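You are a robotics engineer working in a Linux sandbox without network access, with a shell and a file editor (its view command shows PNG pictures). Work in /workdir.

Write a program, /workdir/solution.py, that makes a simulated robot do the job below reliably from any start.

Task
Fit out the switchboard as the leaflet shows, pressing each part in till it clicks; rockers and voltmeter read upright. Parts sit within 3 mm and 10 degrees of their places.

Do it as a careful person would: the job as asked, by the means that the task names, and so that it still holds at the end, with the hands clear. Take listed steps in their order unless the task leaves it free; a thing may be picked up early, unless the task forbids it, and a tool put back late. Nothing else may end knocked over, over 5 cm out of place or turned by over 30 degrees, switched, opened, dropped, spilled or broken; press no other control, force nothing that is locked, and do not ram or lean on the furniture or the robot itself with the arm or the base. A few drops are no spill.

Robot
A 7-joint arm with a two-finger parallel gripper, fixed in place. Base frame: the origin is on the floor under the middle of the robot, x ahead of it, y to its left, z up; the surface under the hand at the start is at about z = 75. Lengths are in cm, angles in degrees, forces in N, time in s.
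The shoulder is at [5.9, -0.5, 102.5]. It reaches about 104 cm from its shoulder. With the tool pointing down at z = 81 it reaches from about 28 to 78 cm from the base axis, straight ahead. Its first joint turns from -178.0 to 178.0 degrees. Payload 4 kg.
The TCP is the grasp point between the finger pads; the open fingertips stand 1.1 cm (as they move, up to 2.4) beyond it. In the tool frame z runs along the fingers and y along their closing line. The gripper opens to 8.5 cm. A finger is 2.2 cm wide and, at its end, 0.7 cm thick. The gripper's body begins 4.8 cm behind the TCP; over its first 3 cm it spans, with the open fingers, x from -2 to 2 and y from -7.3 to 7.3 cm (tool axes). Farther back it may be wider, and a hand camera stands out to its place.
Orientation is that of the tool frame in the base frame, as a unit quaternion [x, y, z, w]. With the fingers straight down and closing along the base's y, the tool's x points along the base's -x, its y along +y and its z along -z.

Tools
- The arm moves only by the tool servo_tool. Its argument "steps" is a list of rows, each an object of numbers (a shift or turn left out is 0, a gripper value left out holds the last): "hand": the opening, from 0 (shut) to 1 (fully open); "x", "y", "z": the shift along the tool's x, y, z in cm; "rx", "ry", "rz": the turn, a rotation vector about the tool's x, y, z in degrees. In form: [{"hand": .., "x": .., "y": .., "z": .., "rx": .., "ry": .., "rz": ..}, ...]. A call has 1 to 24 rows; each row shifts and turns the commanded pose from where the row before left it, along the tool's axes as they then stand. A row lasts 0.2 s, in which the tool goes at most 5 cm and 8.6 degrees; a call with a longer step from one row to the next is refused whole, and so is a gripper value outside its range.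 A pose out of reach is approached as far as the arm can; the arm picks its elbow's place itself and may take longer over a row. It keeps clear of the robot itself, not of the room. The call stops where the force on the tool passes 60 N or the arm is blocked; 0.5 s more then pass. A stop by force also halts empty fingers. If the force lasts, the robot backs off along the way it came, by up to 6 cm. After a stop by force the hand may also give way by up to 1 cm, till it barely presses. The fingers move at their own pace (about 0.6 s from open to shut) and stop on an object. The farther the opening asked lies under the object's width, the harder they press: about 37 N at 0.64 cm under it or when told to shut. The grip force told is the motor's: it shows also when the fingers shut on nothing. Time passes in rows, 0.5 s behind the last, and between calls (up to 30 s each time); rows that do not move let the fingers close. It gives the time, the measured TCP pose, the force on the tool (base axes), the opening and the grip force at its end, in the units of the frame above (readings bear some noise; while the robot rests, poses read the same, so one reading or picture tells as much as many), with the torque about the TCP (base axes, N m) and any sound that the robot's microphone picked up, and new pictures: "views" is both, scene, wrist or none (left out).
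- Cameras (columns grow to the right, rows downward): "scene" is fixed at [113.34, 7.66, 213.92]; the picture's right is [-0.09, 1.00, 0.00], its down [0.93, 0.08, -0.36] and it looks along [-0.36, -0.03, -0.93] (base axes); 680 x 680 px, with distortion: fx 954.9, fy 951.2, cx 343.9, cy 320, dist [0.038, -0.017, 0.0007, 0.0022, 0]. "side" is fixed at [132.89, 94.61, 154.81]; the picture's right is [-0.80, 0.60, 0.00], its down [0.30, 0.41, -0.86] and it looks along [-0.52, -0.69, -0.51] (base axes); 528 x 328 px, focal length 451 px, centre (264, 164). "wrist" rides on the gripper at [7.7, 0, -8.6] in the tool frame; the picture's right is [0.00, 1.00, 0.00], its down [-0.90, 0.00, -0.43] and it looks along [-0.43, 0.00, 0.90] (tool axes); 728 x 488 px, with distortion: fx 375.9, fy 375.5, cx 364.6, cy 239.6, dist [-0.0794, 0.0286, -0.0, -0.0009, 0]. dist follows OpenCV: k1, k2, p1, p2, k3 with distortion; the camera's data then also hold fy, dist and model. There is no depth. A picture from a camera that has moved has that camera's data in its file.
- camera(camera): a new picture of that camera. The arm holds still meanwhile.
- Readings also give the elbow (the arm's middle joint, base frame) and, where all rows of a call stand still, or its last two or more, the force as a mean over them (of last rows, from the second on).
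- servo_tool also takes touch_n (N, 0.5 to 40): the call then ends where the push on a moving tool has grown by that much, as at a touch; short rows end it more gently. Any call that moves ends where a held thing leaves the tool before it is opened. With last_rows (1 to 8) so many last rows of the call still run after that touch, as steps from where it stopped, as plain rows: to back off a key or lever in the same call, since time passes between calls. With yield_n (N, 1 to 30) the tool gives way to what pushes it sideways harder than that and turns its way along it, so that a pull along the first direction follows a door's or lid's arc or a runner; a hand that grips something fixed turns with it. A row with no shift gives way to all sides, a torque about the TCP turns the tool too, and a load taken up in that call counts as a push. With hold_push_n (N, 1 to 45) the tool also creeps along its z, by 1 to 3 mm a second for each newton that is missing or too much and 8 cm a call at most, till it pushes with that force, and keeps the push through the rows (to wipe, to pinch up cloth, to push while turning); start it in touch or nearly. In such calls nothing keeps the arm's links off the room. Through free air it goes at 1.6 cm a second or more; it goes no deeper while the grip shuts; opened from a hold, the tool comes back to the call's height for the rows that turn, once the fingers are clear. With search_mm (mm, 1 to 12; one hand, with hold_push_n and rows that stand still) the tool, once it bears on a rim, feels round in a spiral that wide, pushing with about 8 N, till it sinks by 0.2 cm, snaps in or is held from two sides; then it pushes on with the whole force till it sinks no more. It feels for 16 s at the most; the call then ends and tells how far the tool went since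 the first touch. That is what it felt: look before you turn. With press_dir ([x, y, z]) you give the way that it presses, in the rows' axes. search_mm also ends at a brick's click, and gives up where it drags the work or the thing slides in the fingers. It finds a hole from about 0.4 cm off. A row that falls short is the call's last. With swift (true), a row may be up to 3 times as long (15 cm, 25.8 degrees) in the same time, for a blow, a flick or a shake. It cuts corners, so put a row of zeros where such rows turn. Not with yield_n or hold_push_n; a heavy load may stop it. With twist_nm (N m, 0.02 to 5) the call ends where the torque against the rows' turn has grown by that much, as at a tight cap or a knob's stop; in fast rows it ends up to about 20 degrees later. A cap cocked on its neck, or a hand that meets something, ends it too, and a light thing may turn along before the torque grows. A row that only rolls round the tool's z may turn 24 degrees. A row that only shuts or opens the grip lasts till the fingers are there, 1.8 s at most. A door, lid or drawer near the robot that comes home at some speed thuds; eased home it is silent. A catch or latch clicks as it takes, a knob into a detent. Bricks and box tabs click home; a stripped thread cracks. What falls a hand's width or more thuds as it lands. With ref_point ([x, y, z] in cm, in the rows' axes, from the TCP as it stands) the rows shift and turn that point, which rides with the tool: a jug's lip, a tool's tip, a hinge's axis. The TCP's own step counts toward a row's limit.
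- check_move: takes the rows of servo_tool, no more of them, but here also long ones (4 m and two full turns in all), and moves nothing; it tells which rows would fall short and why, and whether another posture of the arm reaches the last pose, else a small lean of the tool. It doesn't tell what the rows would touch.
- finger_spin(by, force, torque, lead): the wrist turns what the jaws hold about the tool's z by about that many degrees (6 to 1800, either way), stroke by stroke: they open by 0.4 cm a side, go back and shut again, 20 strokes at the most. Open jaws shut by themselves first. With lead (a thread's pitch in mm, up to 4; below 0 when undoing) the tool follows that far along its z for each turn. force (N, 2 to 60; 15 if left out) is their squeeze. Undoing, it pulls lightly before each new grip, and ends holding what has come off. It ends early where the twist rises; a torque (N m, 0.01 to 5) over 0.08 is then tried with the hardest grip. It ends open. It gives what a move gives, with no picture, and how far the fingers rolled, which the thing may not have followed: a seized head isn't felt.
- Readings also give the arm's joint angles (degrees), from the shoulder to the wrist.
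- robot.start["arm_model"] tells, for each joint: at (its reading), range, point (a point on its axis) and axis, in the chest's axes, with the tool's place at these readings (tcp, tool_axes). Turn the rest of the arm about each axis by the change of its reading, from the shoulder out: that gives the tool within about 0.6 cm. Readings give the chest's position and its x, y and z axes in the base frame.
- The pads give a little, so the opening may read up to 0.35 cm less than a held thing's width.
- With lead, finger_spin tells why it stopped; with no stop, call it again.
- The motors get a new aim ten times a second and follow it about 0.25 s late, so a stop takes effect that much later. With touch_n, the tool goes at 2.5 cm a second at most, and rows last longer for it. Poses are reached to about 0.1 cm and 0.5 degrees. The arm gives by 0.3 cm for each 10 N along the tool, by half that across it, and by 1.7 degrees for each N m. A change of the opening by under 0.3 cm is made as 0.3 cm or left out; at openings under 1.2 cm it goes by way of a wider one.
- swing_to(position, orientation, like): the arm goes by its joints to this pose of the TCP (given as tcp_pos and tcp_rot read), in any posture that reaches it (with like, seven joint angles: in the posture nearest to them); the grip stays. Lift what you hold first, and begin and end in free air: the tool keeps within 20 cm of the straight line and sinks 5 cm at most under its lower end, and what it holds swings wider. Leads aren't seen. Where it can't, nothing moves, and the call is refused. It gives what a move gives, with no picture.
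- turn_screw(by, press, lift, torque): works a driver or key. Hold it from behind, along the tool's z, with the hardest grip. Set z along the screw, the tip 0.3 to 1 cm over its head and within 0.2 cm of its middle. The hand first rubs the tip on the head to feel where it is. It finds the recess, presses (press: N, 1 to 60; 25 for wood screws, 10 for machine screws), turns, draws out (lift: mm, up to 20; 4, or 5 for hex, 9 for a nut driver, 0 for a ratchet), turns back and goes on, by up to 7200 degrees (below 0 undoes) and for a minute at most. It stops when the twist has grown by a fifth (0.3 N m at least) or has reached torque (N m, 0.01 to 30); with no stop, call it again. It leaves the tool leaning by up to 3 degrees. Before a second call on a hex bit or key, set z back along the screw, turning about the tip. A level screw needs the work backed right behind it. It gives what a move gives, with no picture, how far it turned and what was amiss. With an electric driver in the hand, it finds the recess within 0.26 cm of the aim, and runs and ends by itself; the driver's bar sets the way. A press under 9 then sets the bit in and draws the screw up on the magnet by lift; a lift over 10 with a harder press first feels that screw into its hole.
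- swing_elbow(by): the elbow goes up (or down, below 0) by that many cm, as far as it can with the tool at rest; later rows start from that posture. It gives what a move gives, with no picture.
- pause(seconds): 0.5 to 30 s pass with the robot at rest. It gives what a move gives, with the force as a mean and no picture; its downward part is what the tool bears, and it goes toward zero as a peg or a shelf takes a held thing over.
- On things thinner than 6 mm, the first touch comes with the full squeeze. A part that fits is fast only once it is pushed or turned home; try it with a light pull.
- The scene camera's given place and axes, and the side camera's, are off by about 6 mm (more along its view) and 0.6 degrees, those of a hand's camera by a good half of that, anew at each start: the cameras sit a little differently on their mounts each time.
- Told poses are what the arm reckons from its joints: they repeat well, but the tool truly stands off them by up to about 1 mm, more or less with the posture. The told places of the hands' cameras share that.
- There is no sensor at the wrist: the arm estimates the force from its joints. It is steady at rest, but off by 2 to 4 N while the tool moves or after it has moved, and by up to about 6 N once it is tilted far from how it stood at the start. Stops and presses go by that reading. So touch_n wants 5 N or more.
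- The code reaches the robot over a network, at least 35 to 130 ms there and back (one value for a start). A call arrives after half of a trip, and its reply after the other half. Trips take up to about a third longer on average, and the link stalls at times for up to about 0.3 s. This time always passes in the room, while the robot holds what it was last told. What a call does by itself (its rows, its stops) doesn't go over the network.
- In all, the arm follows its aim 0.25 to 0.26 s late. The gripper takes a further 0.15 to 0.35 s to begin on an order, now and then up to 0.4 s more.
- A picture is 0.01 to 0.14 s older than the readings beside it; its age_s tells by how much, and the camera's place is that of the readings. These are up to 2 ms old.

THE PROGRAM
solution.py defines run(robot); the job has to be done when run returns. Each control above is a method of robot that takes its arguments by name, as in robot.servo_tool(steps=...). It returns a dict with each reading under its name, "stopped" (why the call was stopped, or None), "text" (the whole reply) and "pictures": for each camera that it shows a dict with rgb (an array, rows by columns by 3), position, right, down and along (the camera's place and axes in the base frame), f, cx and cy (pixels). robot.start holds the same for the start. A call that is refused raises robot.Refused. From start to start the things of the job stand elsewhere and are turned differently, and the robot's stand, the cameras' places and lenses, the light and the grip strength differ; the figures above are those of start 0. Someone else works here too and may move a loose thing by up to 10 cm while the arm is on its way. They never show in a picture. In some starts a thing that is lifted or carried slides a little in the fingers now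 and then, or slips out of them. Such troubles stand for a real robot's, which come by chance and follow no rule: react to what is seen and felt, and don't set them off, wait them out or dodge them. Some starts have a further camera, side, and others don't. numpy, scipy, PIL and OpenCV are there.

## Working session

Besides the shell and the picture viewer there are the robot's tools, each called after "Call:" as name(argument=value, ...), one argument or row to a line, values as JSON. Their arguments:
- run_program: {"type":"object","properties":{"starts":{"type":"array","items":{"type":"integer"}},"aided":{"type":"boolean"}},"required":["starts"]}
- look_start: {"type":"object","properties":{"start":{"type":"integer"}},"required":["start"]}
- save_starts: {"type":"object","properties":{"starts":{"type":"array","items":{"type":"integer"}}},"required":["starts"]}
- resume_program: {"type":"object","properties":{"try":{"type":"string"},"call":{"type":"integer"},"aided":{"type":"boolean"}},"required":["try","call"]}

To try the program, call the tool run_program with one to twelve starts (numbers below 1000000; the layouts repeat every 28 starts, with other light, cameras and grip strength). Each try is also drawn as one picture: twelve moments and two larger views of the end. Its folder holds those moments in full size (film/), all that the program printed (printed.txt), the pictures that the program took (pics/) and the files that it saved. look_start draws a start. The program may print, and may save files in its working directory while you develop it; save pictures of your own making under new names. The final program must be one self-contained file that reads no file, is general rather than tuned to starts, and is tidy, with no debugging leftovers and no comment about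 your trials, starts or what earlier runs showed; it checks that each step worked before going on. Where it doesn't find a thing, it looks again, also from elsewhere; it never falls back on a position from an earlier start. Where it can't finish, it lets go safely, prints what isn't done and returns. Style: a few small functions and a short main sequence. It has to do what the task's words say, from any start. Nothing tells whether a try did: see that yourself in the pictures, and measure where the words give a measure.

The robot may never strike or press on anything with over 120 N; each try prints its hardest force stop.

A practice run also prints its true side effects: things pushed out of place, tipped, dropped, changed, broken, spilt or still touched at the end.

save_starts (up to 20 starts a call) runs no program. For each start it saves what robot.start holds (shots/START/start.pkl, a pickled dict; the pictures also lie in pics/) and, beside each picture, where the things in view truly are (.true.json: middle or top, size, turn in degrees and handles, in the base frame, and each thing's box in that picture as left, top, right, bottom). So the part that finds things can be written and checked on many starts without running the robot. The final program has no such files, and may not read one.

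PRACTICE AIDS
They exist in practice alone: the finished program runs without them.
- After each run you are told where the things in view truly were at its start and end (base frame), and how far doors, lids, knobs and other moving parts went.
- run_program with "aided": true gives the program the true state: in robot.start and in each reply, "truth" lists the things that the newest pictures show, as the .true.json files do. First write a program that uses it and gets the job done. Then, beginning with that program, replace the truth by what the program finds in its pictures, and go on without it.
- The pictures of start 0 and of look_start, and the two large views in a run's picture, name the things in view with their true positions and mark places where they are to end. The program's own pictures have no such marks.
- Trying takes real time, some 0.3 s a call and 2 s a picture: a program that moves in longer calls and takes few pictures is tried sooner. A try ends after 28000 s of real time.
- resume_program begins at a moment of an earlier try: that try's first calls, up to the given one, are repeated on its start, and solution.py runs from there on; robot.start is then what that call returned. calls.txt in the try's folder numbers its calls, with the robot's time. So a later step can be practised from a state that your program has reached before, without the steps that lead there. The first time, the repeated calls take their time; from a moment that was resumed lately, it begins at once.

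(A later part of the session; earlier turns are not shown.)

```bash
cd /workdir && ls && wc -l src/*.py && cat src/i_job.py
```

```text
__pycache__
dev
geo.py
mk.sh
mont.py
pics
runs
shots
solution.py
src
start0
v
   84 src/a_head.py
  110 src/b_parts.py
  217 src/c_see.py
  328 src/d_find.py
   92 src/e_body.py
  134 src/f_bench.py
  255 src/g_plan.py
  111 src/h_arm.py
  333 src/i_job.py
 1664 total


# ---------------------------------------------------------------- the job

def across(point):
    """The level direction at right angles to the arm's reach toward a point."""
    return turn(Z, azimuth(point)) @ Y


def look(arm, bench, targets, distance, yaws=(0, 0, 0, 0), held=None):
    """Hand-camera pictures from above each of the targets that the arm can get over."""
    views = []
    if held is None and arm.gap < 8:
        arm.grip(8.5)
    for target, yaw in zip(targets, yaws):
        tool = viewpoint(bench.room(held), target, distance, yaw)
        if tool is not None:
            arm.go(bench, tool, held)
            views.append(arm.view())
            for corners in arm.load:
                views[-1].cover(views[-1].free, apply(arm.tool, corners), 0, 10)
    return views


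def look_over(arm, bench, centre, distance, held=None, yaw=0):
    """Two pictures of a spot from either side of it, the nearer side first."""
    sides = [centre + side * (3 + 0.13 * distance) * turn(Z, yaw) @ across(centre) for side in (-1, 1)]
    return look(arm, bench, sorted(sides, key=lambda p: norm(p - arm.tool[:3, 3])), distance, (yaw, yaw), held)


def parking(bearing):
    """Joint angles that put the hand high up and near the base, out of the scene camera's way."""
    return np.array([bearing, 0, 0, 72, 0, 105, 0], float)


def overview(arm, bench, bearing):
    """Park the arm, and find the case and the leaflet in a scene picture."""
    arm.unwind(parking(bearing))
    scene = arm.view("scene")
    bench.case = find_case(scene)
    bench.leaflet = None if bench.case is None else find_leaflet(scene, bench.case)
    if bench.leaflet is None:
        raise Setback("the case or the leaflet was not found")
    return scene


def measure_case(arm, bench, scene):
    """Measure the case and the hand camera's offset from four sides, and square the scene camera with them."""
    centre = bench.case[:3, 3] - 3 * turn(Z, azimuth(bench.case[:3, 3])) @ X
    views = look(arm, bench, [centre + side * across(centre) for side in (0, -7, 7, 0)], 25, (50, 0, 0, -50))
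    rough = best_fit(views, CASE, [shifted(bench.case, offset) for offset in face((-1.5, -1.5, 0), (1.5, 1.5, 0))[::6]],
                     ON_TABLE, (24, 16, 10, 6, 3))
    case, arm.mounts["wrist"] = calibrate(views, rough.pose)
    if support(views, CASE, case) < 0.5:
        raise Setback("the case could not be measured")
    correction = case @ inv(bench.case)
    bench.case, bench.leaflet, scene.camera = case, correction @ bench.leaflet, correction @ scene.camera
    arm.mounts["scene"] = inv(scene.told) @ scene.camera


def measure_boards(arm, bench, scene):
    """Measure each board from above, and take stock of the parts on and round it."""
    looks = [(look_over(arm, bench, rough[:3, 3] + 1.5 * Z, 32), rough) for rough in find_boards(scene, bench.case)]
    boards = [fit.pose for views, rough in looks if views and (fit := fit_board(views, rough)).score > 0.35]
    if len(boards) < 2:
        raise Setback("the boards could not be measured")
    bench.boards, bench.holder = boards, find_holder([view for views, _ in looks for view in views], boards)
    bench.spots = find_spots(scene, bench)
    for views, rough in looks:
        update_parts(bench, views, rough[:3, 3], 44)


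def survey(arm, bench):
    """Whether the case, the leaflet and the boards could be measured, at need with the arm parked elsewhere."""
    for bearing in azimuth(arm.tool[:3, 3]) + np.array([0, 35, -35]):
        try:
            scene = overview(arm, bench, bearing)
            measure_case(arm, bench, scene)
            measure_boards(arm, bench, scene)
            return True
        except Setback as setback:
            print(setback)
    return False


def sweep(arm, bench, part, spot):
    """Whether the part shows within 20 cm of a spot."""
    views = look_over(arm, bench, np.array([*spot[:2], BOARD_TOP + 1.5]), 32)
    return any(part in update_parts(bench, views, spot, 44, part, on_case) for on_case in (False, True))


def look_closely(arm, bench, part):
    """Pictures that fix the part's pose, taken over where it is thought to be; None if it is not there."""
    for _ in range(3):
        centre = part.centre
        if part.kind == "cover":
            views = look(arm, bench, apply(part.where, [(-9, 0, 0), (0, -4, 3), (0, 4, 3), (9, 0, 0)]), 23)
        else:
            views = look_over(arm, bench, centre + 5 * bench.off_wall(centre), 19.5, yaw=(0, 50, -50)[part.setbacks % 3])
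        if part not in update_parts(bench, views, centre, 22, part, on_case=centre[2] > PANEL - 0.5):
            return None
        if norm(part.centre - centre) < 3:
            read_way_up(views, part)
            return views
    return None


def leads(arm, bench, part):
    """Spots at which to search for a part: where it was, what the scene camera suggests, then all over the table."""
    last, spots = bench.case[:3, 3], bench.spots[:, :3]
    if part.where is not None:
        last, part.where = part.centre, None
        yield last
    arm.go(bench, tool_pose(parking(azimuth(bench.case[:3, 3]))))
    scene = arm.view("scene")
    fits = [fit for on_case, size in ((False, 120), (True, 32))
            for fit in sightings(bench, [scene], part, bench.case[:3, 3], size, on_case)]
    for spot in [fit.pose[:3, 3] for fit in sorted(fits, key=lambda fit: -fit.score)[:3]]:
        if norm(spots - spot, axis=1).min() < 17 and all(norm(other.centre - spot) > 2.5 for other in bench.others(part)):
            yield spot
    while len(spots):
        spot = spots[norm(spots - last, axis=1).argmin()]
        spots = spots[norm(spots - spot, axis=1) > 22]
        yield spot


def locate(arm, bench, part):
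    """Fresh close pictures of the part, wherever it has got to."""
    views = part.where is not None and look_closely(arm, bench, part)
    for spot in () if views else leads(arm, bench, part):
        views = sweep(arm, bench, part, spot) and look_closely(arm, bench, part)
        if views:
            break
        part.where = None
    if not views:
        raise Setback("it was not found")
    return views


def least_gap(move):
    """The opening below which the fingers no longer have the part as planned."""
    return 0.25 if move.rough else max(move.width - 0.8, 0.25)


def pick(arm, bench, part, move, views):
    """Take the part as planned, after a last look from just above it, and lift it."""
    arm.grip(move.opening)
    arm.go(bench, raised(part.where @ move.hold, HOVER), held=part)
    last = arm.view()
    note("hover", bench=bench, part=part, views=views + [last], move=move)
    if support([last], part.head if bench.in_hole(part, part.where) else part.pieces, part.where, 8) < 0.2:
        raise Setback("it has moved")
    part.where = settle(bench, views + [last], part, part.where, (4, 3, 2)).pose
    note("refit", bench=bench, part=part, views=views + [last], move=move)
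    if part.kind == "breaker" and part.where[2, 2] > 0.9999 and bench.in_holder(part.where[:3, 3]):
        bench.slots.append(part.where)
    deeper = 0.1 * sum(norm(miss - part.centre) < 1.5 for miss in part.misses[-2:])
    tool = shifted(part.where @ move.hold, -deeper * Z)
    if arm.feel_to(raised(tool, HOVER - 0.5), tool) > 0.4:
        raise Setback("the fingers met something")
    arm.grip(0)
    part.misses = part.misses + [part.centre] if arm.gap < 0.25 else []
    if not least_gap(move) + 0.2 < arm.gap < move.width + 0.6:
        raise Setback(f"the grip is {arm.gap:.1f} cm wide")
    arm.hold, arm.load, arm.clicked = move.hold, [apply(inv(move.hold), part.corners)], False
    arm.follow([shifted(arm.tool, HOVER * Z)], step=1.5)
    check_grip(arm, bench, part, move)


def check_grip(arm, bench, part, move):
    """If the part has slipped out, it is next looked for under the hand."""
    if arm.reply["stopped"]:
        arm.grip(0)
    if arm.gap < least_gap(move):
        held = arm.tool @ inv(arm.hold)
        arm.load, part.where = [], shifted(held, bench.landings(part, held)[-1] * Z)
        raise Setback("it slipped out")


def carry(arm, bench, part, move, goal):
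    """Bring the part over a goal, and return a picture from there."""
    try:
        arm.go(bench, shifted(goal @ arm.hold, HOVER * Z), held=part)
    finally:
        check_grip(arm, bench, part, move)
    view = arm.view()
    note("carried", bench=bench, part=part, views=[view], move=move, hold=arm.hold)
    view.cover(view.free, apply(arm.tool, arm.load[0]), 0, 10)
    return view


def let_go(arm, part, opening, where):
    arm.grip(opening)
    arm.load, part.where, part.seated = [], where, arm.clicked
    arm.follow([raised(arm.tool, HOVER)], step=1.5)


def feel_into(arm, home, search):
    """Lower the held part into a hole, circling if it bears on the rim; returns how far short the tool is."""
    arm.feel_to(shifted(home, (HOVER - 0.5) * Z), shifted(home, 0.3 * Z))
    arm.press(9)
    if arm.tool[2, 3] > home[2, 3] + 0.55 and not arm.clicked:
        arm.press(10, search_mm=search)
    return arm.tool[2, 3] - home[2, 3]


def set_down(arm, bench, part, move, goal):
    carry(arm, bench, part, move, goal)
    tool = goal @ arm.hold
    if bench.in_hole(part, goal):
        down = feel_into(arm, tool, 4) < 0.7
        arm.press(3)
    else:
        down = arm.feel_to(shifted(tool, (HOVER - 0.5) * Z), shifted(tool, -0.1 * Z)) < 1.2
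    check_grip(arm, bench, part, move)
    if not down:
        bench.spots = bench.spots[norm(bench.spots[:, :3] - goal[:3, 3], axis=1) > 10]
        raise Setback("it could not be set down there")
    let_go(arm, part, move.width + (0.8 if bench.in_hole(part, goal) else 1.2), goal)
    if part.kind == "breaker" and bench.in_seat(part, goal) and not part.seated:
        push_on_top(arm, bench, part)


def follow_case(arm, bench, part, view):
    """Whether the case is still where it was; if not, it is found again from higher up."""
    shape = bench.case_shape()
    if support([view], shape, bench.case, 8) > 0.3:
        return True
    views = look_over(arm, bench, bench.case[:3, 3], 34, part)
    fit = best_fit(views, shape, [T for view in views if (T := find_case(view, shape)) is not None], ON_TABLE)
    if fit.score < 0.35:
        raise Setback("the case was not found again")
    bench.move_case(fit.pose)
    return False


def push_on_top(arm, bench, part):
    """Press a part that sits loosely in its seat with the shut fingertips."""
    top = apply(part.where, part.pieces[-1][1].mean(0))
    tools = [pose(top, pointing_down(azimuth(top), tilt)) @ pose(-fingertip(0) * Z) for tilt in range(0, 41, 5)]
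    tool = min(tools, key=lambda tool: strain(tool) + 0.02 * tilt_of(tool))
    arm.go(bench, shifted(tool, HOVER * Z))
    arm.grip(0)
    arm.feel_to(shifted(tool, (HOVER - 0.5) * Z), tool)
    arm.press(30)
    arm.press(4)
    arm.follow([shifted(arm.tool, HOVER * Z)], step=1.5)
    part.seated = arm.clicked


def set_upright(arm, seat):
    """Turn the voltmeter, still loose in its hole, till it reads upright; it may have turned in the fingers."""
    error = needle_turn([arm.view()], shifted(seat, 0.3 * Z)) or 0
    note("upright", bench=None, part=None, views=[], error=error)
    if abs(error) > 35:
        raise Setback("it has turned in the fingers")
    if abs(error) > 1:
        arm.follow([seat @ pose(axes=turn(Z, -error)) @ inv(seat) @ arm.tool], rest=2)


def press_in(arm, bench, part, move):
    """Feel the part into its seat and push till it clicks and stays."""
    seat = inv(bench.case) @ move.goal
    if not follow_case(arm, bench, part, carry(arm, bench, part, move, move.goal)):
        carry(arm, bench, part, move, bench.case @ seat)
    home = bench.case @ seat @ arm.hold
    for force, search in ((26, 3), (33, 5)):
        if feel_into(arm, home, search) < 1.2:
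            if part.kind == "voltmeter" and not arm.clicked:
                set_upright(arm, bench.seat(part))
            arm.press(force)
        arm.press(4)
        if arm.clicked or (part.kind == "cover" and arm.tool[2, 3] < home[2, 3] + 0.55):
            let_go(arm, part, move.width + 0.8, bench.seat(part, heading(seat[:3, 0])))
            return part.seated or push_on_top(arm, bench, part)
        arm.grip(0)
        check_grip(arm, bench, part, move)
        arm.follow([shifted(arm.tool, (home[2, 3] + HOVER - arm.tool[2, 3]) * Z)], step=0.5, rest=2)
    raise Setback("it did not click")


def recover(arm, bench, part, move):
    """After a setback, end with empty fingers in free air; what is held is put down safely, at worst where it was."""
    if arm.load:
        arm.follow([lifted(arm.tool, PANEL + 7)], step=1.5)
        ups = sorted([Z] + part.lying, key=lambda up: up @ arm.hold[:3, 2])[:2]
        places = (goal for up in ups * 2 for _, goal in itertools.islice(
            resting_places(bench, bench.room(part), part, arm.tool, arm.hold, move.width, up), 1))
        for goal in itertools.chain([part.where] if part.kind == "breaker" else [], places, [part.where]):
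            with suppress(Setback):
                return set_down(arm, bench, part, move, goal)
            if not arm.load:
                break
    arm.grip(max(arm.gap + 1, move.opening if move else 0))
    arm.load = []
    arm.follow([lifted(arm.tool, PANEL + 7)], step=1.5)


def install(arm, bench, part):
    """Find the part, take it and move it on, as often as it takes to get it seated."""
    for _ in range(12):
        move = None
        try:
            views = locate(arm, bench, part)
            move = plan(bench, part)
            if not move:
                raise Setback("there is no way to take it")
            pick(arm, bench, part, move, views)
            if move.final:
                press_in(arm, bench, part, move)
            else:
                set_down(arm, bench, part, move, move.goal)
        except (Setback, arm.robot.Refused) as setback:
            print(f"{part.name}: {setback}")
            part.setbacks += 1
            recover(arm, bench, part, move)
        if part.seated or part.setbacks > 6:
            break
    return part.seated


def run(robot):
    arm, bench = Arm(robot), Bench(leaflet_parts())
    try:
        if survey(arm, bench):
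            for part in bench.parts:
                if not install(arm, bench, part):
                    break
        arm.follow([lifted(arm.tool, PANEL + 16)])
    except (Setback, robot.Refused) as setback:
        print(setback)
    left = [part.name for part in bench.parts if not part.seated]
    print("Not fitted: " + ", ".join(left) if left else "All parts are fitted.")
```

```bash
cd /workdir && cat src/h_arm.py src/g_plan.py
```

```text
# ---------------------------------------------------------------- moving and looking

class Setback(Exception):
    """A step did not work out."""


def stops_along(start, path, step):
    """Poses along a path, evenly spaced and no farther apart than one row may go."""
    poses, lengths = [start, *path], [0]
    for a, b in zip(poses, poses[1:]):
        way = inv(a) @ b
        lengths.append(lengths[-1] + max(norm(way[:3, 3]) / step, norm(rotation_vector(way[:3, :3])) / 7.5, 1e-6))
    for length in np.linspace(0, lengths[-1], 1 + math.ceil(lengths[-1]))[1:]:
        k = min(np.searchsorted(lengths, length), len(path))
        way, share = inv(poses[k - 1]) @ poses[k], (length - lengths[k - 1]) / (lengths[k] - lengths[k - 1])
        yield poses[k - 1] @ pose(share * way[:3, 3], turn(rotation_vector(way[:3, :3]), share))


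def row(a, b):
    way = inv(a) @ b
    return dict(zip(("x", "y", "z", "rx", "ry", "rz"), map(float, [*way[:3, 3], *rotation_vector(way[:3, :3])])))


class Arm:
    """The robot, its latest readings and how its two cameras truly sit."""

    def __init__(self, robot):
        self.robot, self.reply = robot, robot.start
        self.mounts = {"wrist": np.eye(4), "scene": np.eye(4)}
        self.hold, self.load = None, []    # the tool's pose on the held part, and that part's corners in the tool frame
        self.clicked = False

    @property
    def tool(self):
        return pose(self.reply["tcp_pos"], Rotation.from_quat(self.reply["tcp_rot"]).as_matrix())

    @property
    def gap(self):
        return float(np.clip(self.reply["finger_gap"], 0, 8.5))

    def servo(self, steps, **options):
        self.reply = self.robot.servo_tool(steps=steps, **options)
        for sound in re.findall(r"\b(snap|pop)\b", self.reply["text"]):
            self.clicked = sound == "snap"

    def grip(self, gap):
        self.servo([{"hand": float(np.clip(gap / 8.5, 0, 1))}])

    def follow(self, path, step=4.2, rest=0, **options):
        """Go through the poses with the elbow up, and rest for some rows; False if the arm was stopped."""
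        stops = [self.tool, *stops_along(self.tool, path, step)]
        rows = [row(a, b) for a, b in zip(stops, stops[1:])]
        for first in range(0, len(rows), 12):
            self.servo(rows[first:first + 12] + [{}] * rest * (first + 12 >= len(rows)), **options)
            if self.reply["stopped"]:
                return False
            if not options and self.reply["elbow"][2] < limbs(joint_angles(self.tool[None])[0])[1][2, 3] - 2:
                self.reply = self.robot.swing_elbow(by=30)
        return True

    def unwind(self, q):
        """From whatever posture it starts in, bring the arm to these joint angles."""
        self.follow([lifted(self.tool, 113)])
        start, roll = joint_angles(self.tool[None])[0], self.reply["joint angles"][6]
        start[6] = roll + wrap(start[6] - roll)
        self.follow([tool_pose(between) for between in np.linspace(start, q, 40)])
        with suppress(self.robot.Refused):
            self.reply = self.robot.swing_to(position=self.reply["tcp_pos"], orientation=self.reply["tcp_rot"], like=q.tolist())

    def go(self, bench, end, held=None):
        """Travel to a pose, well above the parts and round the leaflet."""
        path = route(bench.room(held, floor=PANEL + 0.5), self.tool, end, self.gap, self.load)
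        if path is None:
            raise Setback("no free way")
        if not self.follow(path, rest=2):
            raise Setback(f"stopped on the way: {self.reply['stopped']}")

    def feel_to(self, above, end):
        """Line up above a pose and go gently to it, or till something bears; returns how far short the tool is."""
        path = [above, end]
        for _ in range(4):
            before = self.tool
            arrived = self.follow(path, step=0.5, touch_n=7)
            short, path = norm(self.tool[:3, 3] - end[:3, 3]), [end]
            if arrived or short < 0.3 or norm(self.tool[:3, 3] - before[:3, 3]) < 0.3:
                break
        return short

    def press(self, force, **search):
        """Bear straight down with a force; a search circles by some millimetres while it is on a rim."""
        self.servo([{}] * 5, hold_push_n=force, press_dir=(self.tool[:3, :3].T @ -Z).tolist(), **search)

    def view(self, camera="wrist"):
        view = View(self.robot.camera(camera=camera)["pictures"][camera], self.mounts[camera])
        hide_robot(view, camera, self.tool, self.gap, np.array(self.reply["elbow"]))
        return view


def hide_robot(view, camera, tool, gap, elbow):
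    """Mark the parts of a picture that the robot itself fills."""
    if camera == "wrist":
        view.free[round(0.9 * len(view.free)):] = 0
        for half, line in finger_links(gap):
            view.cover(view.free, apply(tool, [(x, y, z) for x in (-half, half) for y, z in line]), 0, 4)
        return
    cube, wrist = slab(11, 11, -5.5, 5.5), tool[:3, 3] - HAND * tool[:3, 2]
    view.cover(view.free, apply(tool, hand_points(8.5)), 0, 12)
    for a, b in ((SHOULDER, elbow), (elbow, wrist)):
        view.cover(view.free, np.vstack([a + cube, b + cube]), 0, 12)


# ---------------------------------------------------------------- planning

HOVER = 3.0    # how far from its end a careful approach begins
Holds = namedtuple("Holds", "poses widths merits firm")    # each pose is the tool's in the part's frame
Move = namedtuple("Move", "cost hold width opening goal final rough", defaults=[None] * 6)


def corner_holds(width):
    """Holds with a corner of each pad on a lying breaker, which leave its foot free to go into a slot."""
    for lean, part_turn, tool_turn in itertools.product((30, 37, 45), *[(np.eye(4), HALF_TURN)] * 2):
        corner = pose([-0.18, 0, 2.2 * math.cos(math.radians(lean)) - 0.1], turn(Y, -90 - lean))
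        yield part_turn @ corner @ pose([-1.1, 0, -fingertip(width)]) @ tool_turn, width, 0.3, False


@lru_cache(maxsize=None)
def holds(kind):
    """All the ways in which the fingers can sit squarely on a part."""
    rows = list(corner_holds(2.0)) if kind == "breaker" else []
    for grip in one_of(kind).grips:
        middle = grip.zone.mean(0)
        for y, tilt in itertools.product((grip.axis, -grip.axis), np.arange(0, 360, 7.5)):
            z = turn(y, tilt) @ (X if y[2] else -Z)
            R = np.column_stack([np.cross(y, z), y, z])
            across, _, along = ((grip.zone - middle) @ R).T
            for bite, aside in itertools.product((-0.15, 0.05, 0.21, 0.35, 0.55, 0.8, 1.1), (0, -0.5, 0.5)):
                share = np.mean((abs(across - aside) < 1.1) & (along < bite))
                if share > 0.33:
                    hold = pose(middle + R @ [aside, 0, bite - fingertip(grip.width)], R)
                    merit = min(share, 3 * share - 1.24) - 0.3 * abs(aside) - 0.04 * norm(middle[:2])
                    rows.append((hold, grip.width, merit, grip.firm))
    return Holds(*map(np.array, zip(*rows)))


def rough_holds(part, case):
    """Holds that close level on the part as it now lies, along the case's walls or at any slant; it may turn in them."""
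    rows = []
    for yaw in range(0, 360, 15):
        axes = part.where[:3, :3].T @ case[:3, :3] @ turn(Z, yaw)
        low, high = (part.corners @ axes).min(0), (part.corners @ axes).max(0)
        (x, y, z), width = (low + high) / 2, high[1] - low[1]
        zone = face((x - 0.5, y, low[2] + 0.2), (x + 0.5, y, high[2] - 0.3 if part.kind == "breaker" else z + 0.35))
        for tilt, aside, height in itertools.product(range(-45, 46, 15), np.linspace(-1.25, 1.25, 11), (0.15, 0.6, 1.05)):
            tips = pose([x + aside, y, low[2] + height + 1.1 * abs(math.sin(math.radians(tilt)))], pointing_down(0, tilt))
            across, _, along = apply(inv(tips), zone).T
            share = np.mean((abs(across) < 1.1) & (along < 0))
            if share > 0.25 and width < 7:
                rows.append((pose(axes=axes) @ tips @ pose(-fingertip(width) * Z), width, share - 0.2 * (abs(aside) + width), False))
    return Holds(*map(np.array, zip(*rows)))


def tilt_of(tools):
    return np.degrees(np.arccos(np.clip(-tools[..., 2, 2], -1, 1)))


def strain(tools):
    """A penalty for poses that twist the wrist or stretch the arm; infinite if they can't be come down to."""
    stack = tools.reshape(-1, 4, 4)
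    above = pose(HOVER * Z) @ stack
    cost = 0.04 * np.maximum(stretch(above) - 68, 0) + abs(joint_angles(stack)[:, [4, 6]]).sum(1) / 1500
    return np.where(within_reach(stack) & within_reach(above), cost, np.inf).reshape(tools.shape[:-2])


def raised(tool, by):
    """The tool lifted, as nearly straight up as the pads can slide."""
    return shifted(tool, by * unit(Z - tool[2, 1] * tool[:3, 1]))


def crowding(room, tool, width, opening):
    """A penalty for gripping or letting go close to other things; infinite if the hand would touch them."""
    shut, apart = hand_points(round(width, 1)), hand_points(round(opening, 1))
    points = [apply(tool, shut), *[apply(raised(tool, by), apart) for by in (0, 1.2, HOVER)],
              arm_points(joint_angles(tool[None])[0])]
    clear = room.clearance(np.vstack(points), 0.7)
    return 1.2 * (0.7 - clear) if clear > 0.12 else math.inf


def approach(room, tool, width):
    """The penalty for taking a part at this pose, and the opening to come down with."""
    roomy = crowding(room, tool, width, width + 1.5)
    if roomy < 0.3:
        return roomy, width + 1.5
    return min((roomy, width + 1.5), (crowding(room, tool, width, width + 0.8) + 0.3, width + 0.8))


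def best_first(poses, merits, penalty, apart=10):
    """Costs and indices, by falling merit less penalty, of poses that are turned some degrees apart.

    The longer the search takes, the sooner it settles for one.
    """
    merits, judged = merits.copy(), []
    for tried in range(5000):
        index = merits.argmax()
        if judged and min(judged)[0] <= tried / 1500 - merits[index]:
            yield min(judged)
            alike = (poses[:, :3, :3] * poses[min(judged)[1], :3, :3]).sum((1, 2)) > 1 + 2 * math.cos(math.radians(apart))
            merits[alike], judged = -np.inf, [(cost, i) for cost, i in judged if not alike[i]]
        elif merits[index] == -np.inf:
            return
        else:
            cost, merits[index] = penalty(index) - merits[index], -np.inf
            if cost < math.inf:
                judged.append((cost, index))


def pickings(room, options, where):
    """The merit of each hold where the part now is, and a function for its penalty and opening."""
    tools, merits = where @ options.poses, np.full(len(options.poses), -np.inf)
    steep = tilt_of(tools) < 62
    merits[steep] = options.merits[steep] - strain(tools[steep]) - (tilt_of(tools[steep]) / 70) ** 3
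    return merits, lru_cache(maxsize=None)(lambda i: approach(room, tools[i], options.widths[i]))


def cheapest(moves):
    return min(filter(None, moves), key=lambda move: move.cost, default=None)


def seats(bench, part):
    """Costs and poses in which the part can be pressed in. A cover that is far off has to be brought in aslant."""
    leans = (0, 5, -5, 10, -10) if part.kind == "cover" else (0,)
    for spin, lean in itertools.product(part.spins, leans):
        backward = part.kind == "breaker" and spin == 180    # the leaflet shows its button toward the rockers
        yield 1.5 * backward + 0.3 * abs(lean), bench.seat(part, spin) @ pose(axes=turn(X, lean))


def seating(room, part, choices, final):
    """A function that gives the best way to take the part from a pose and put it in a hole: home if final, else loosely."""
    options, (extras, goals) = holds(part.kind), map(np.array, zip(*choices))
    tilts, costs = tilt_of(options.poses), np.full((len(options.poses), len(goals)), np.inf)
    fit = options.firm & (tilts < 31) if final else tilts < 65
    costs[fit] = extras + strain(goals @ options.poses[fit, None]) + 0.012 * tilts[fit, None]
    goals, short = goals[costs.argmin(1)], pose(0.5 * Z * (not final))
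    placing = lru_cache(maxsize=None)(
        lambda i: crowding(room, short @ goals[i] @ options.poses[i], options.widths[i], options.widths[i] + 0.8))

    def move_from(where):
        merits, picking = pickings(room, options, where)
        ranked = best_first(options.poses, merits - costs.min(1), lambda i: placing(i) + (placing(i) < math.inf and picking(i)[0]))
        return next((Move(cost, options.poses[i], options.widths[i], picking(i)[1], goals[i], final) for cost, i in ranked), None)

    return move_from


def resting_places(bench, room, part, start, hold, width, up):
    """Costs and poses, handiest first, in which the part held at `start` can be let go with `up` pointing up."""
    attitude = pose(axes=facing(up).T) @ pose(-part.middle)
    attitude[2, 3] -= apply(attitude, part.corners)[:, 2].min()
    spots = bench.spots
    for other in bench.others(part):
        spots = spots[norm(spots[:, :3] - other.centre, axis=1) > 7.5]
    goals = np.tile([pose(axes=turn(Z, yaw)) @ attitude for yaw in range(0, 360, 15)], (len(spots), 1, 1))
    spots = spots.repeat(24, 0)
    goals[:, :3, 3] += spots[:, :3]
    tools, places = goals @ hold, spots[:, :2]
    merits = (np.minimum(spots[:, 3], 20) / 25 - strain(tools) - abs(joint_angles(tools) - joint_angles(start[None])).max(1) / 300
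              - norm(places - start[:2, 3], axis=1) / 70 - norm(places - bench.case[:2, 3], axis=1) / 140
              - np.maximum(norm(places - SHOULDER[:2], axis=1) - 66, 0) / 20)
    merits[norm(tools[:, :2, 3] - HAND * tools[:, :2, 2] - bench.case[:2, 3], axis=1) > 55] = -np.inf    # the wrist stays over the table

    def penalty(index):
        corners = apply(goals[index], part.corners)
        free = np.ptp(bench.floor(corners, 1)) == 0 and room.clearance(corners + Z) > 0.9
        return crowding(room, tools[index], width, width + 1.2) if free else math.inf

    return ((cost, goals[index]) for cost, index in best_first(goals, merits, penalty, 50))


def move_to_rest(bench, room, part, options, where, ups, next_move, hold_count, place_count):
    """The best way to set the part down with one of `ups` pointing up, counting in the `next_move` from there."""
    (merits, picking), ups = pickings(room, options, where), np.array(ups)
    level = abs(options.poses[:, :3, 1] @ ups.T)
    tilts = np.degrees(np.arccos(np.clip(-options.poses[:, :3, 2] @ ups.T, -1, 1)))
    costs = np.where((level < 0.2) & (tilts < 72), level + (tilts / 70) ** 3, np.inf)
    ups, moves = ups[costs.argmin(1)], []

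    def penalty(i):
        lowest = (apply(options.poses[i], hand_points(round(options.widths[i], 1))) @ ups[i]).min()
        clear = lowest - (part.corners @ ups[i]).min()
        return picking(i)[0] + max(0, 0.8 - clear) if clear > 0.12 else math.inf

    for tried, (cost, i) in enumerate(best_first(options.poses, merits - costs.min(1), penalty), 1):
        hold, width = options.poses[i], options.widths[i]
        places = itertools.islice(resting_places(bench, room, part, where @ hold, hold, width, ups[i]), 7)
        moves += itertools.islice((Move(cost + effort + then.cost, hold, width, picking(i)[1], goal, False)
                                   for effort, goal in places if (then := next_move(goal))), place_count)
        if tried >= hold_count * (1 if moves else 2):
            break
    return cheapest(moves)


def plan(bench, part):
    """The next move: into the seat; else upright onto a free spot, or a breaker into a slot; else onto its side;
    else, held any way, just out of a tight spot."""
    room, options = bench.room(part), holds(part.kind)
    seat_it = seating(room, part, seats(bench, part), True)
    slot_it = [seating(room, part, [(0.4 * bench.in_holder(slot[:3, 3]), slot @ spin)], False)
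               for slot in bench.free_slots(part) for spin in (np.eye(4), HALF_TURN)]

    def stand_it(where, hold_count=2):
        if slot_it:
            return cheapest(move_from(where) for move_from in slot_it)
        return move_to_rest(bench, room, part, options, where, [Z], seat_it, hold_count, 1)

    def free_it(where):
        move = move_to_rest(bench, room, part, rough_holds(part, bench.case), where, [where[2, :3]], lambda _: Move(0), 4, 1)
        return move and move._replace(rough=True)

    return ((part.readable and seat_it(part.where)) or stand_it(part.where, 4)
            or (part.lying and move_to_rest(bench, room, part, options, part.where, part.lying, stand_it, 2, 4))
            or free_it(part.where))


def viewpoint(room, target, distance, yaw=0):
    """A free pose of the tool with its camera over the target, looking down as nearly as the arm allows."""
    for tilt, swing in itertools.product((25, 33, 41, 49, 57, 12, 0), (0, 30, -30, 60, -60)):
        camera = pose(target, pointing_down(azimuth(target) + yaw + swing, tilt)) @ pose(axes=HAND_CAMERA[:3, :3])
        tool = camera @ pose([-0.13 * distance, 0, -distance]) @ inv(HAND_CAMERA)
        q = joints(tool)
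        if q is not None and stretch(tool) < LONGEST - 1 and room.clearance(body_points(q, 8.5)) > 1.5:
            return tool
    return None


def body_points(q, gap, load=()):
    return np.vstack([apply(tool_pose(q), np.vstack([hand_points(round(gap, 1)), *load])), arm_points(q)])


def lifted(tool, height):
    """The tool at no less than this height, drawn in as far as the arm's reach needs."""
    tool = shifted(tool, max(height - tool[2, 3], 0) * Z)
    while stretch(tool) > LONGEST - 0.01:
        tool = shifted(tool, -0.3 * turn(Z, azimuth(tool[:3, 3])) @ X)
    return tool


def route(room, start, end, gap, load):
    """Poses that lead from start to end: up, across by the joints no higher than needed, and down."""
    def at_height(tool, height):
        return lifted(shifted(tool, (height - tool[2, 3]) * Z), height)

    def free(tool):
        q = joints(tool, slack=8)
        return q is not None and room.clearance(body_points(q, gap, load)) > 1

    ends = joint_angles(np.array([start, end]))
    tools = [tool_pose(q) for q in np.linspace(*ends, 2 + int(np.ptp(ends, axis=0).max() / 3))]
    heights = np.array([next((height for height in np.arange(lowest, 128) if free(at_height(tool, height))), np.inf)
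                        for tool, lowest in zip(tools, np.linspace(start[2, 3], end[2, 3], len(tools)))])
    if np.isinf(heights).any():
        return None
    steps = abs(np.subtract.outer(*[np.arange(len(tools))] * 2))
    slope = max(1.5, 2 * abs(end[2, 3] - start[2, 3]) / len(tools))
    raises = (heights - slope * np.maximum(steps - 1, 0)).max(1)
    return [at_height(tool, height) for tool, height in zip(tools, raises)] + [end]
```

```bash
cd /workdir && ls runs | tail -20 && cat runs/034_start104/printed.txt | tail -40 && echo ------- && cat runs/034_start107/printed.txt | tail -30 && cat dev/gapdrop.py
```

```text
032_start145
032_start146
032_start147
032_start148
032_start149
032_start150
032_start151
032_start152
032_start153
032_start154
032_start155
033_start148
034_start100
034_start101
034_start102
034_start103
034_start104
034_start107
034_start111
034_start116
orange breaker: it slipped out
orange breaker: it has moved
orange breaker: it slipped out
orange breaker: it has moved
red breaker: it slipped out
red breaker: it slipped out
red breaker: it has moved
red breaker: it could not be set down there
blue breaker: it slipped out
blue breaker: stopped on the way: stopped in row 7: the arm was blocked (upper arm on something outside); the commanded pose is now the measured one
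blue breaker: the fingers met something
blue breaker: stopped on the way: stopped in row 4: the arm was blocked (upper arm on something outside); the commanded pose is now the measured one
blue breaker: stopped on the way: stopped in row 2: the arm was blocked (upper arm on something outside); the commanded pose is now the measured one
blue breaker: the fingers met something
blue breaker: stopped on the way: stopped in row 4: the arm was blocked (upper arm on something outside); the commanded pose is now the measured one
FAILED blue breaker
t 692.5 pics 89
-------
orange breaker: it slipped out
orange breaker: it slipped out
red breaker: it slipped out
red breaker: the grip is 0.0 cm wide
red breaker: it slipped out
blue breaker: it slipped out
blue breaker: the grip is 0.0 cm wide
blue breaker: the grip is 0.0 cm wide
blue breaker: the fingers met something
blue breaker: the fingers met something
blue breaker: the fingers met something
blue breaker: the fingers met something
FAILED blue breaker
t 571.8 pics 76


# ---- fault injection: only the breakers, each let fall once between the holder and the case
import random
DROPS, _carry, _leads, RNG = set(), carry, leads, random.Random()


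def carry(arm, bench, part, move, goal):
    if part not in DROPS and part.kind == "breaker":
        if not DROPS:
            RNG.seed(int(abs(bench.case[0, 3]) * 1e6))
        DROPS.add(part)
        path = route(bench.room(part, floor=PANEL + 0.5), arm.tool, shifted(goal @ arm.hold, HOVER * Z), arm.gap, arm.load)
        stops = list(stops_along(arm.tool, path, 0.5)) if path else []
        ks = [k for k, s in enumerate(stops) if bench.floor(s[None, :3, 3], 0)[0] == TABLE]
        if ks:
            k = RNG.choice(ks)
            arm.follow(stops[:k + 1][::-1][::4][::-1], rest=1)
            arm.servo([{"hand": (arm.gap + 1.0) / 8.5}, {}, {}])
            arm.reply = dict(arm.reply, stopped="injected drop")
            say("INJECTED", part.name)
            check_grip(arm, bench, part, move)
    return _carry(arm, bench, part, move, goal)


def leads(arm, bench, part):
    return itertools.islice(_leads(arm, bench, part), 4)


_install = install


def install(arm, bench, part):
    if part.kind == "breaker" and not _install(arm, bench, part):
        print("FAILED", part.name)
        say("FAILED", part.name)
        part.seated = part.where is not None    # keep it as an obstacle only
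    return True


def print(*a, _print=print):
    if "Not fitted" not in str(a[0]):
        _print(*a)
```

```bash
cd /workdir && cat src/f_bench.py src/e_body.py
```

```text
# ---------------------------------------------------------------- what is known of the bench

def block(T, corners):
    """The box, or cylinder, round some corners: its frame's inverse, half sizes and rounding."""
    low, high = corners.min(0), corners.max(0)
    return inv(T @ pose((low + high) / 2)), (high - low) / 2, (high - low)[0] / 2 * (len(corners) > 24)


class Room:
    """Blocks on the table that the hand has to keep off."""

    def __init__(self, blocks, floor=TABLE):
        self.frames, self.halves, self.roundings = (np.array(column) for column in zip(*blocks))
        self.floor = floor

    def clearance(self, points, limit=2.0):
        """The least distance from the points to any block or the floor, up to a limit; below 0 inside."""
        least = min(limit, points[:, 2].min() - self.floor)
        if least < 0:
            return least
        outside = abs(self.frames[:, :3, :3] @ points.T + self.frames[:, :3, 3:]) - self.halves[..., None]
        which, point = np.nonzero(outside.max(1) < least)
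        rounding, (x, y, z) = self.roundings[which], outside[which, :, point].T
        x, y = x + rounding, y + rounding
        side = np.hypot(np.maximum(x, 0), np.maximum(y, 0)) + np.minimum(np.maximum(x, y), 0) - rounding
        return (np.hypot(np.maximum(side, 0), np.maximum(z, 0)) + np.minimum(np.maximum(side, z), 0)).min(initial=least)

    def hides(self, eye, points):
        """Whether a block stands between the eye and each point."""
        hidden = np.zeros(points.shape[:-1], bool)
        for frame, half in zip(self.frames, self.halves):
            start = apply(frame, eye)
            way = apply(frame, points) - start + 1e-9
            a, b = (-half - start) / way, (half - start) / way
            hidden |= np.minimum(a, b).max(-1).clip(0) < np.maximum(a, b).min(-1).clip(None, 1)
        return hidden


@dataclass
class Bench:
    parts: list
    case: np.ndarray = None
    leaflet: np.ndarray = None
    holder: np.ndarray = None
    boards: list = field(default_factory=list)
    spots: np.ndarray = None
    slots: list = field(default_factory=list)    # where breakers have been taken out of the holder

    def seat(self, part, spin=0):
        return self.case @ pose(part.seat, turn(Z, spin))

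    def case_shape(self):
        """The case as it now looks, with the parts that are in it."""
        return CASE + [(paint, apply(inv(self.case) @ part.where, corners + 0.01 * Z))
                       for part in self.parts if part.seated for paint, corners in part.head]

    def move_case(self, case):
        for part in self.parts:
            if part.seated:
                part.where = case @ inv(self.case) @ part.where
        self.case = case

    def surfaces(self):
        """The pose and size of each raised top, lowest first."""
        return [*[(board, (24, 26)) for board in self.boards], *[(self.holder, (22, 4))] * bool(self.boards), (self.case, (25, 21))]

    def floor(self, points, margin):
        """The height of what lies under each point, with the raised tops grown by a margin."""
        heights = np.full(points.shape[:-1], TABLE)
        for T, size in self.surfaces():
            heights[(abs(apply(inv(T), points)[..., :2]) < np.divide(size, 2) + margin).all(-1)] = T[2, 3]
        return heights

    def landfall(self, eye, point, height):
        """Where the line of sight to a point first comes down to this height over what lies under it."""
        line = eye + np.outer((np.arange(PANEL + height, TABLE, -0.1) - eye[2]) / (point[2] - eye[2]), point - eye)
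        return line[(line[:, 2] - self.floor(line, -0.5) < height + 0.05).argmax()]

    def landings(self, part, T):
        """The rises by which a part in this pose might come to rest: on what is under it, or in its seat."""
        corners, seat = apply(T, part.corners), self.seat(part)[:3, 3]
        floors = {self.floor(corners, margin).max() for margin in (-1.2, 0.6)}
        in_seat = T[2, 2] > 0.99 and norm(seat[:2] - T[:2, 3]) < 1.5
        return [floor - corners[:, 2].min() for floor in floors] + [seat[2] - T[2, 3]] * bool(in_seat)

    def unrest(self, part, T):
        """A penalty for a part that would float, or sink in farther than a hole lets it."""
        corners, head = apply(T, part.corners), apply(T, part.head[-1][1])
        floating = (corners[:, 2] - self.floor(corners, 0.8)).min()
        sunk = max((np.minimum(self.floor(corners, -0.8), BOARD_TOP) - corners[:, 2]).max(),
                   (self.floor(head, -0.8) - head[:, 2]).max())
        return 0.8 * np.clip(max(floating, sunk) - 0.25, 0, 0.3)

    def off_wall(self, point):
        """The direction away from the case, if the point lies in the shadow of its wall."""
        local = apply(inv(self.case), point) * [1, 1, 0]
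        away = local - np.clip(local, [-12, -10, 0], [12, 10, 0])
        return self.case[:3, :3] @ unit(away) if 0 < norm(away) < 4.5 and point[2] < PANEL - 1 else np.zeros(3)

    def in_holder(self, point):
        return (abs(apply(inv(self.holder), point)) < [11, 1.8, 0.4]).all()

    def in_seat(self, part, T):
        return norm(T[:3, 3] - self.seat(part)[:3, 3]) < 0.5

    def in_hole(self, part, T):
        """Whether the part would stand in the holder, or loosely in its seat."""
        return (part.kind == "breaker" and self.in_holder(T[:3, 3])) or self.in_seat(part, T)

    def free_slots(self, part):
        """Where a breaker can be stood up loosely: in its own seat, or in a slot that was lately emptied."""
        empty = [slot for slot in self.slots if all(norm(other.centre - slot[:3, 3]) > 2.5 for other in self.others(part))]
        return [self.seat(part), *empty[-2:]] * (part.kind == "breaker")

    def others(self, part):
        return [other for other in self.parts if other is not part and other.where is not None]

    def leaflet_blocks(self):
        face_on = self.leaflet @ pose(axes=LEAFLET_LEAN)
        return [block(face_on, slab(44.5, 32, -3, 0.8, at=(0, 14.85))), block(self.leaflet, slab(44.5, 11, 0, 24, at=(0, 17.5)))]

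    def unexplained(self, view, points, on_case):
        """Whether the view of each point is free of the leaflet, the seated parts and, unless on it, the case."""
        blocks = self.leaflet_blocks() + [block(self.case, slab(25, 21, 0, -4))] * (not on_case)
        blocks += [block(part.where, 1.1 * corners) for part in self.parts if part.seated for _, corners in part.pieces]
        return ~Room(blocks).hides(view.eye, points)

    def room(self, without=None, floor=TABLE):
        blocks = self.leaflet_blocks() + [block(T, slab(*np.add(size, 0.1), 0, -9)) for T, size in self.surfaces()]
        blocks += [block(self.case, slab(0.5, 3.3, 0, 0.75, at=(x, BREAKER_ROW))) for x in (-11.05, 11.05)]
        blocks += [block(other.where, corners) for other in self.others(without) for _, corners in other.pieces]
        return Room(blocks, floor)


# ---------------------------------------------------------------- the robot's body

SHOULDER = np.array([6.0, 0.0, 102.5])
UPPER_ARM, FOREARM, HAND, LONGEST = 42.08, 31.43, 30.95, 72.3
HAND_CAMERA = pose([7.7, 0, -8.6], turn(Y, -25.5))    # in the tool frame, looking along its z
FLIP = np.diag([-1.0, -1, 1])
LIMB_SKIN = disc(11, 0, 8, 16, 24, 32)[::4]


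def azimuth(point):
    return heading(point - SHOULDER)


def stretch(T):
    """The distance from shoulder to wrist."""
    return norm(T[..., :3, 3] - HAND * T[..., :3, 2] - SHOULDER, axis=-1)


def joint_angles(tools):
    """The joint angles, elbow up, for a stack of the tool's poses."""
    wrist, length = tools[:, :3, 3] - HAND * tools[:, :3, 2] - SHOULDER, stretch(tools)
    elbow = np.arccos(np.clip((length ** 2 - UPPER_ARM ** 2 - FOREARM ** 2) / (2 * UPPER_ARM * FOREARM), -1, 1))
    lift = np.arccos(wrist[:, 2] / length) - np.arctan2(FOREARM * np.sin(elbow), UPPER_ARM + FOREARM * np.cos(elbow))
    bearing = np.arctan2(wrist[:, 1], wrist[:, 0])
    forearm = Rotation.from_euler("ZY", np.c_[bearing, lift + elbow]).as_matrix()
    M = forearm.transpose(0, 2, 1) @ tools[:, :3, :3] @ FLIP
    return np.degrees(np.c_[bearing, lift, 0 * lift, elbow, -np.arctan2(M[:, 1, 2], M[:, 0, 2]),
                            np.arccos(np.clip(M[:, 2, 2], -1, 1)), -np.arctan2(M[:, 2, 1], -M[:, 2, 0])])


def within_reach(tools, slack=0):
    wrist_free = (abs(joint_angles(tools)[:, 4:] - [0, 65, 0]) < np.array([130, 46, 164]) + slack).all(1)
    return wrist_free & (24 < stretch(tools)) & (stretch(tools) < LONGEST)


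def joints(tool, slack=0):
    """The joint angles for a pose of the tool; None if it is beyond the arm."""
    return joint_angles(tool[None])[0] if within_reach(tool[None], slack)[0] else None


def limbs(q):
    """The frames of the upper arm and the forearm, each with its z along the limb."""
    upper = pose(SHOULDER, turn(Z, q[0]) @ turn(Y, q[1]))
    return upper, upper @ pose(UPPER_ARM * Z, turn(Y, q[3]))


def tool_pose(q):
    return limbs(q)[1] @ pose(FOREARM * Z, turn(Z, -q[4]) @ turn(Y, q[5]) @ turn(Z, -q[6]) @ FLIP) @ pose(HAND * Z)


def pointing_down(yaw, tilt):
    """The tool's axes with its camera toward `yaw` and raised by `tilt`."""
    return turn(Z, yaw) @ turn(Y, -tilt) @ np.diag([1.0, -1, -1])


def fingertip(gap):
    """How far the fingers end beyond the TCP."""
    return math.sqrt(5.75 ** 2 - (gap / 2 - 0.57) ** 2) - 3.3


def finger_links(gap):
    """Each link of the two fingers: its half width along the tool's x, and its outline in y and z."""
    y, z = gap / 2, fingertip(gap)
    crank = math.radians(39 - 5.4 * gap)
    knuckle = (3.76 + 3.17 * math.cos(crank), -8.35 + 3.17 * math.sin(crank))
    links = [(1.1, [(y, z), (y + 0.7, z), (y + 0.7, z - 3.75), (y, z - 3.75)]),
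             (0.7, [(y + 0.7, z - 0.6), (y + 1.2, z - 1), (y + 1.5, z - 3.2), (y + 0.7, z - 3.2)]),
             (1.35, [(y + 0.7, z - 3), (y + 1.6, z - 3.1), (y + 3.1, z - 4.8), (y + 3, z - 5.6), (y + 0.2, z - 5), (y + 0.2, z - 3.8)]),
             (1.95, [(y + 0.2, z - 4), (y + 1.3, z - 4), (2, -8), (0.7, -7.6)]),
             (0.9, [(y + 3.15, z - 5), knuckle, (3, -9), (y + 1.5, z - 5)])]
    return [(half, np.array(line) * [side, 1]) for half, line in links for side in (-1, 1)]


@lru_cache(maxsize=None)
def hand_points(gap):
    """Points on the fingers, palm, wrist, camera and the housings beside the palm, in the tool frame."""
    points = [disc(7.6, -7.8, -10, -12, -14)[::3], disc(9.6, -16, -20, -25, -30, -36)[::3],
              apply(HAND_CAMERA, face((-2.4, -2.4, -3), (2.4, 2.4, 0))[::6]),
              face((-5.8, -1.5, -11.6), (-5.8, 1.5, -8.4))[::3], face((8.2, -4.5, -17), (8.2, 4.5, -13))[::6]]
    for half, line in finger_links(gap):
        spacing = 0.45 if line[:, 1].max() > -1.5 else 1.4
        for a, b in zip(line, np.roll(line, -1, 0)):
            edge = np.linspace(a, b, math.ceil(norm(b - a) / spacing), endpoint=False)
            points += [np.c_[np.full(len(edge), x), edge] for x in (-half, 0, half)]
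    return np.vstack(points)


def arm_points(q):
    upper, fore = limbs(q)
    return np.vstack([apply(upper, LIMB_SKIN + 8 * Z), apply(fore, LIMB_SKIN)])
```

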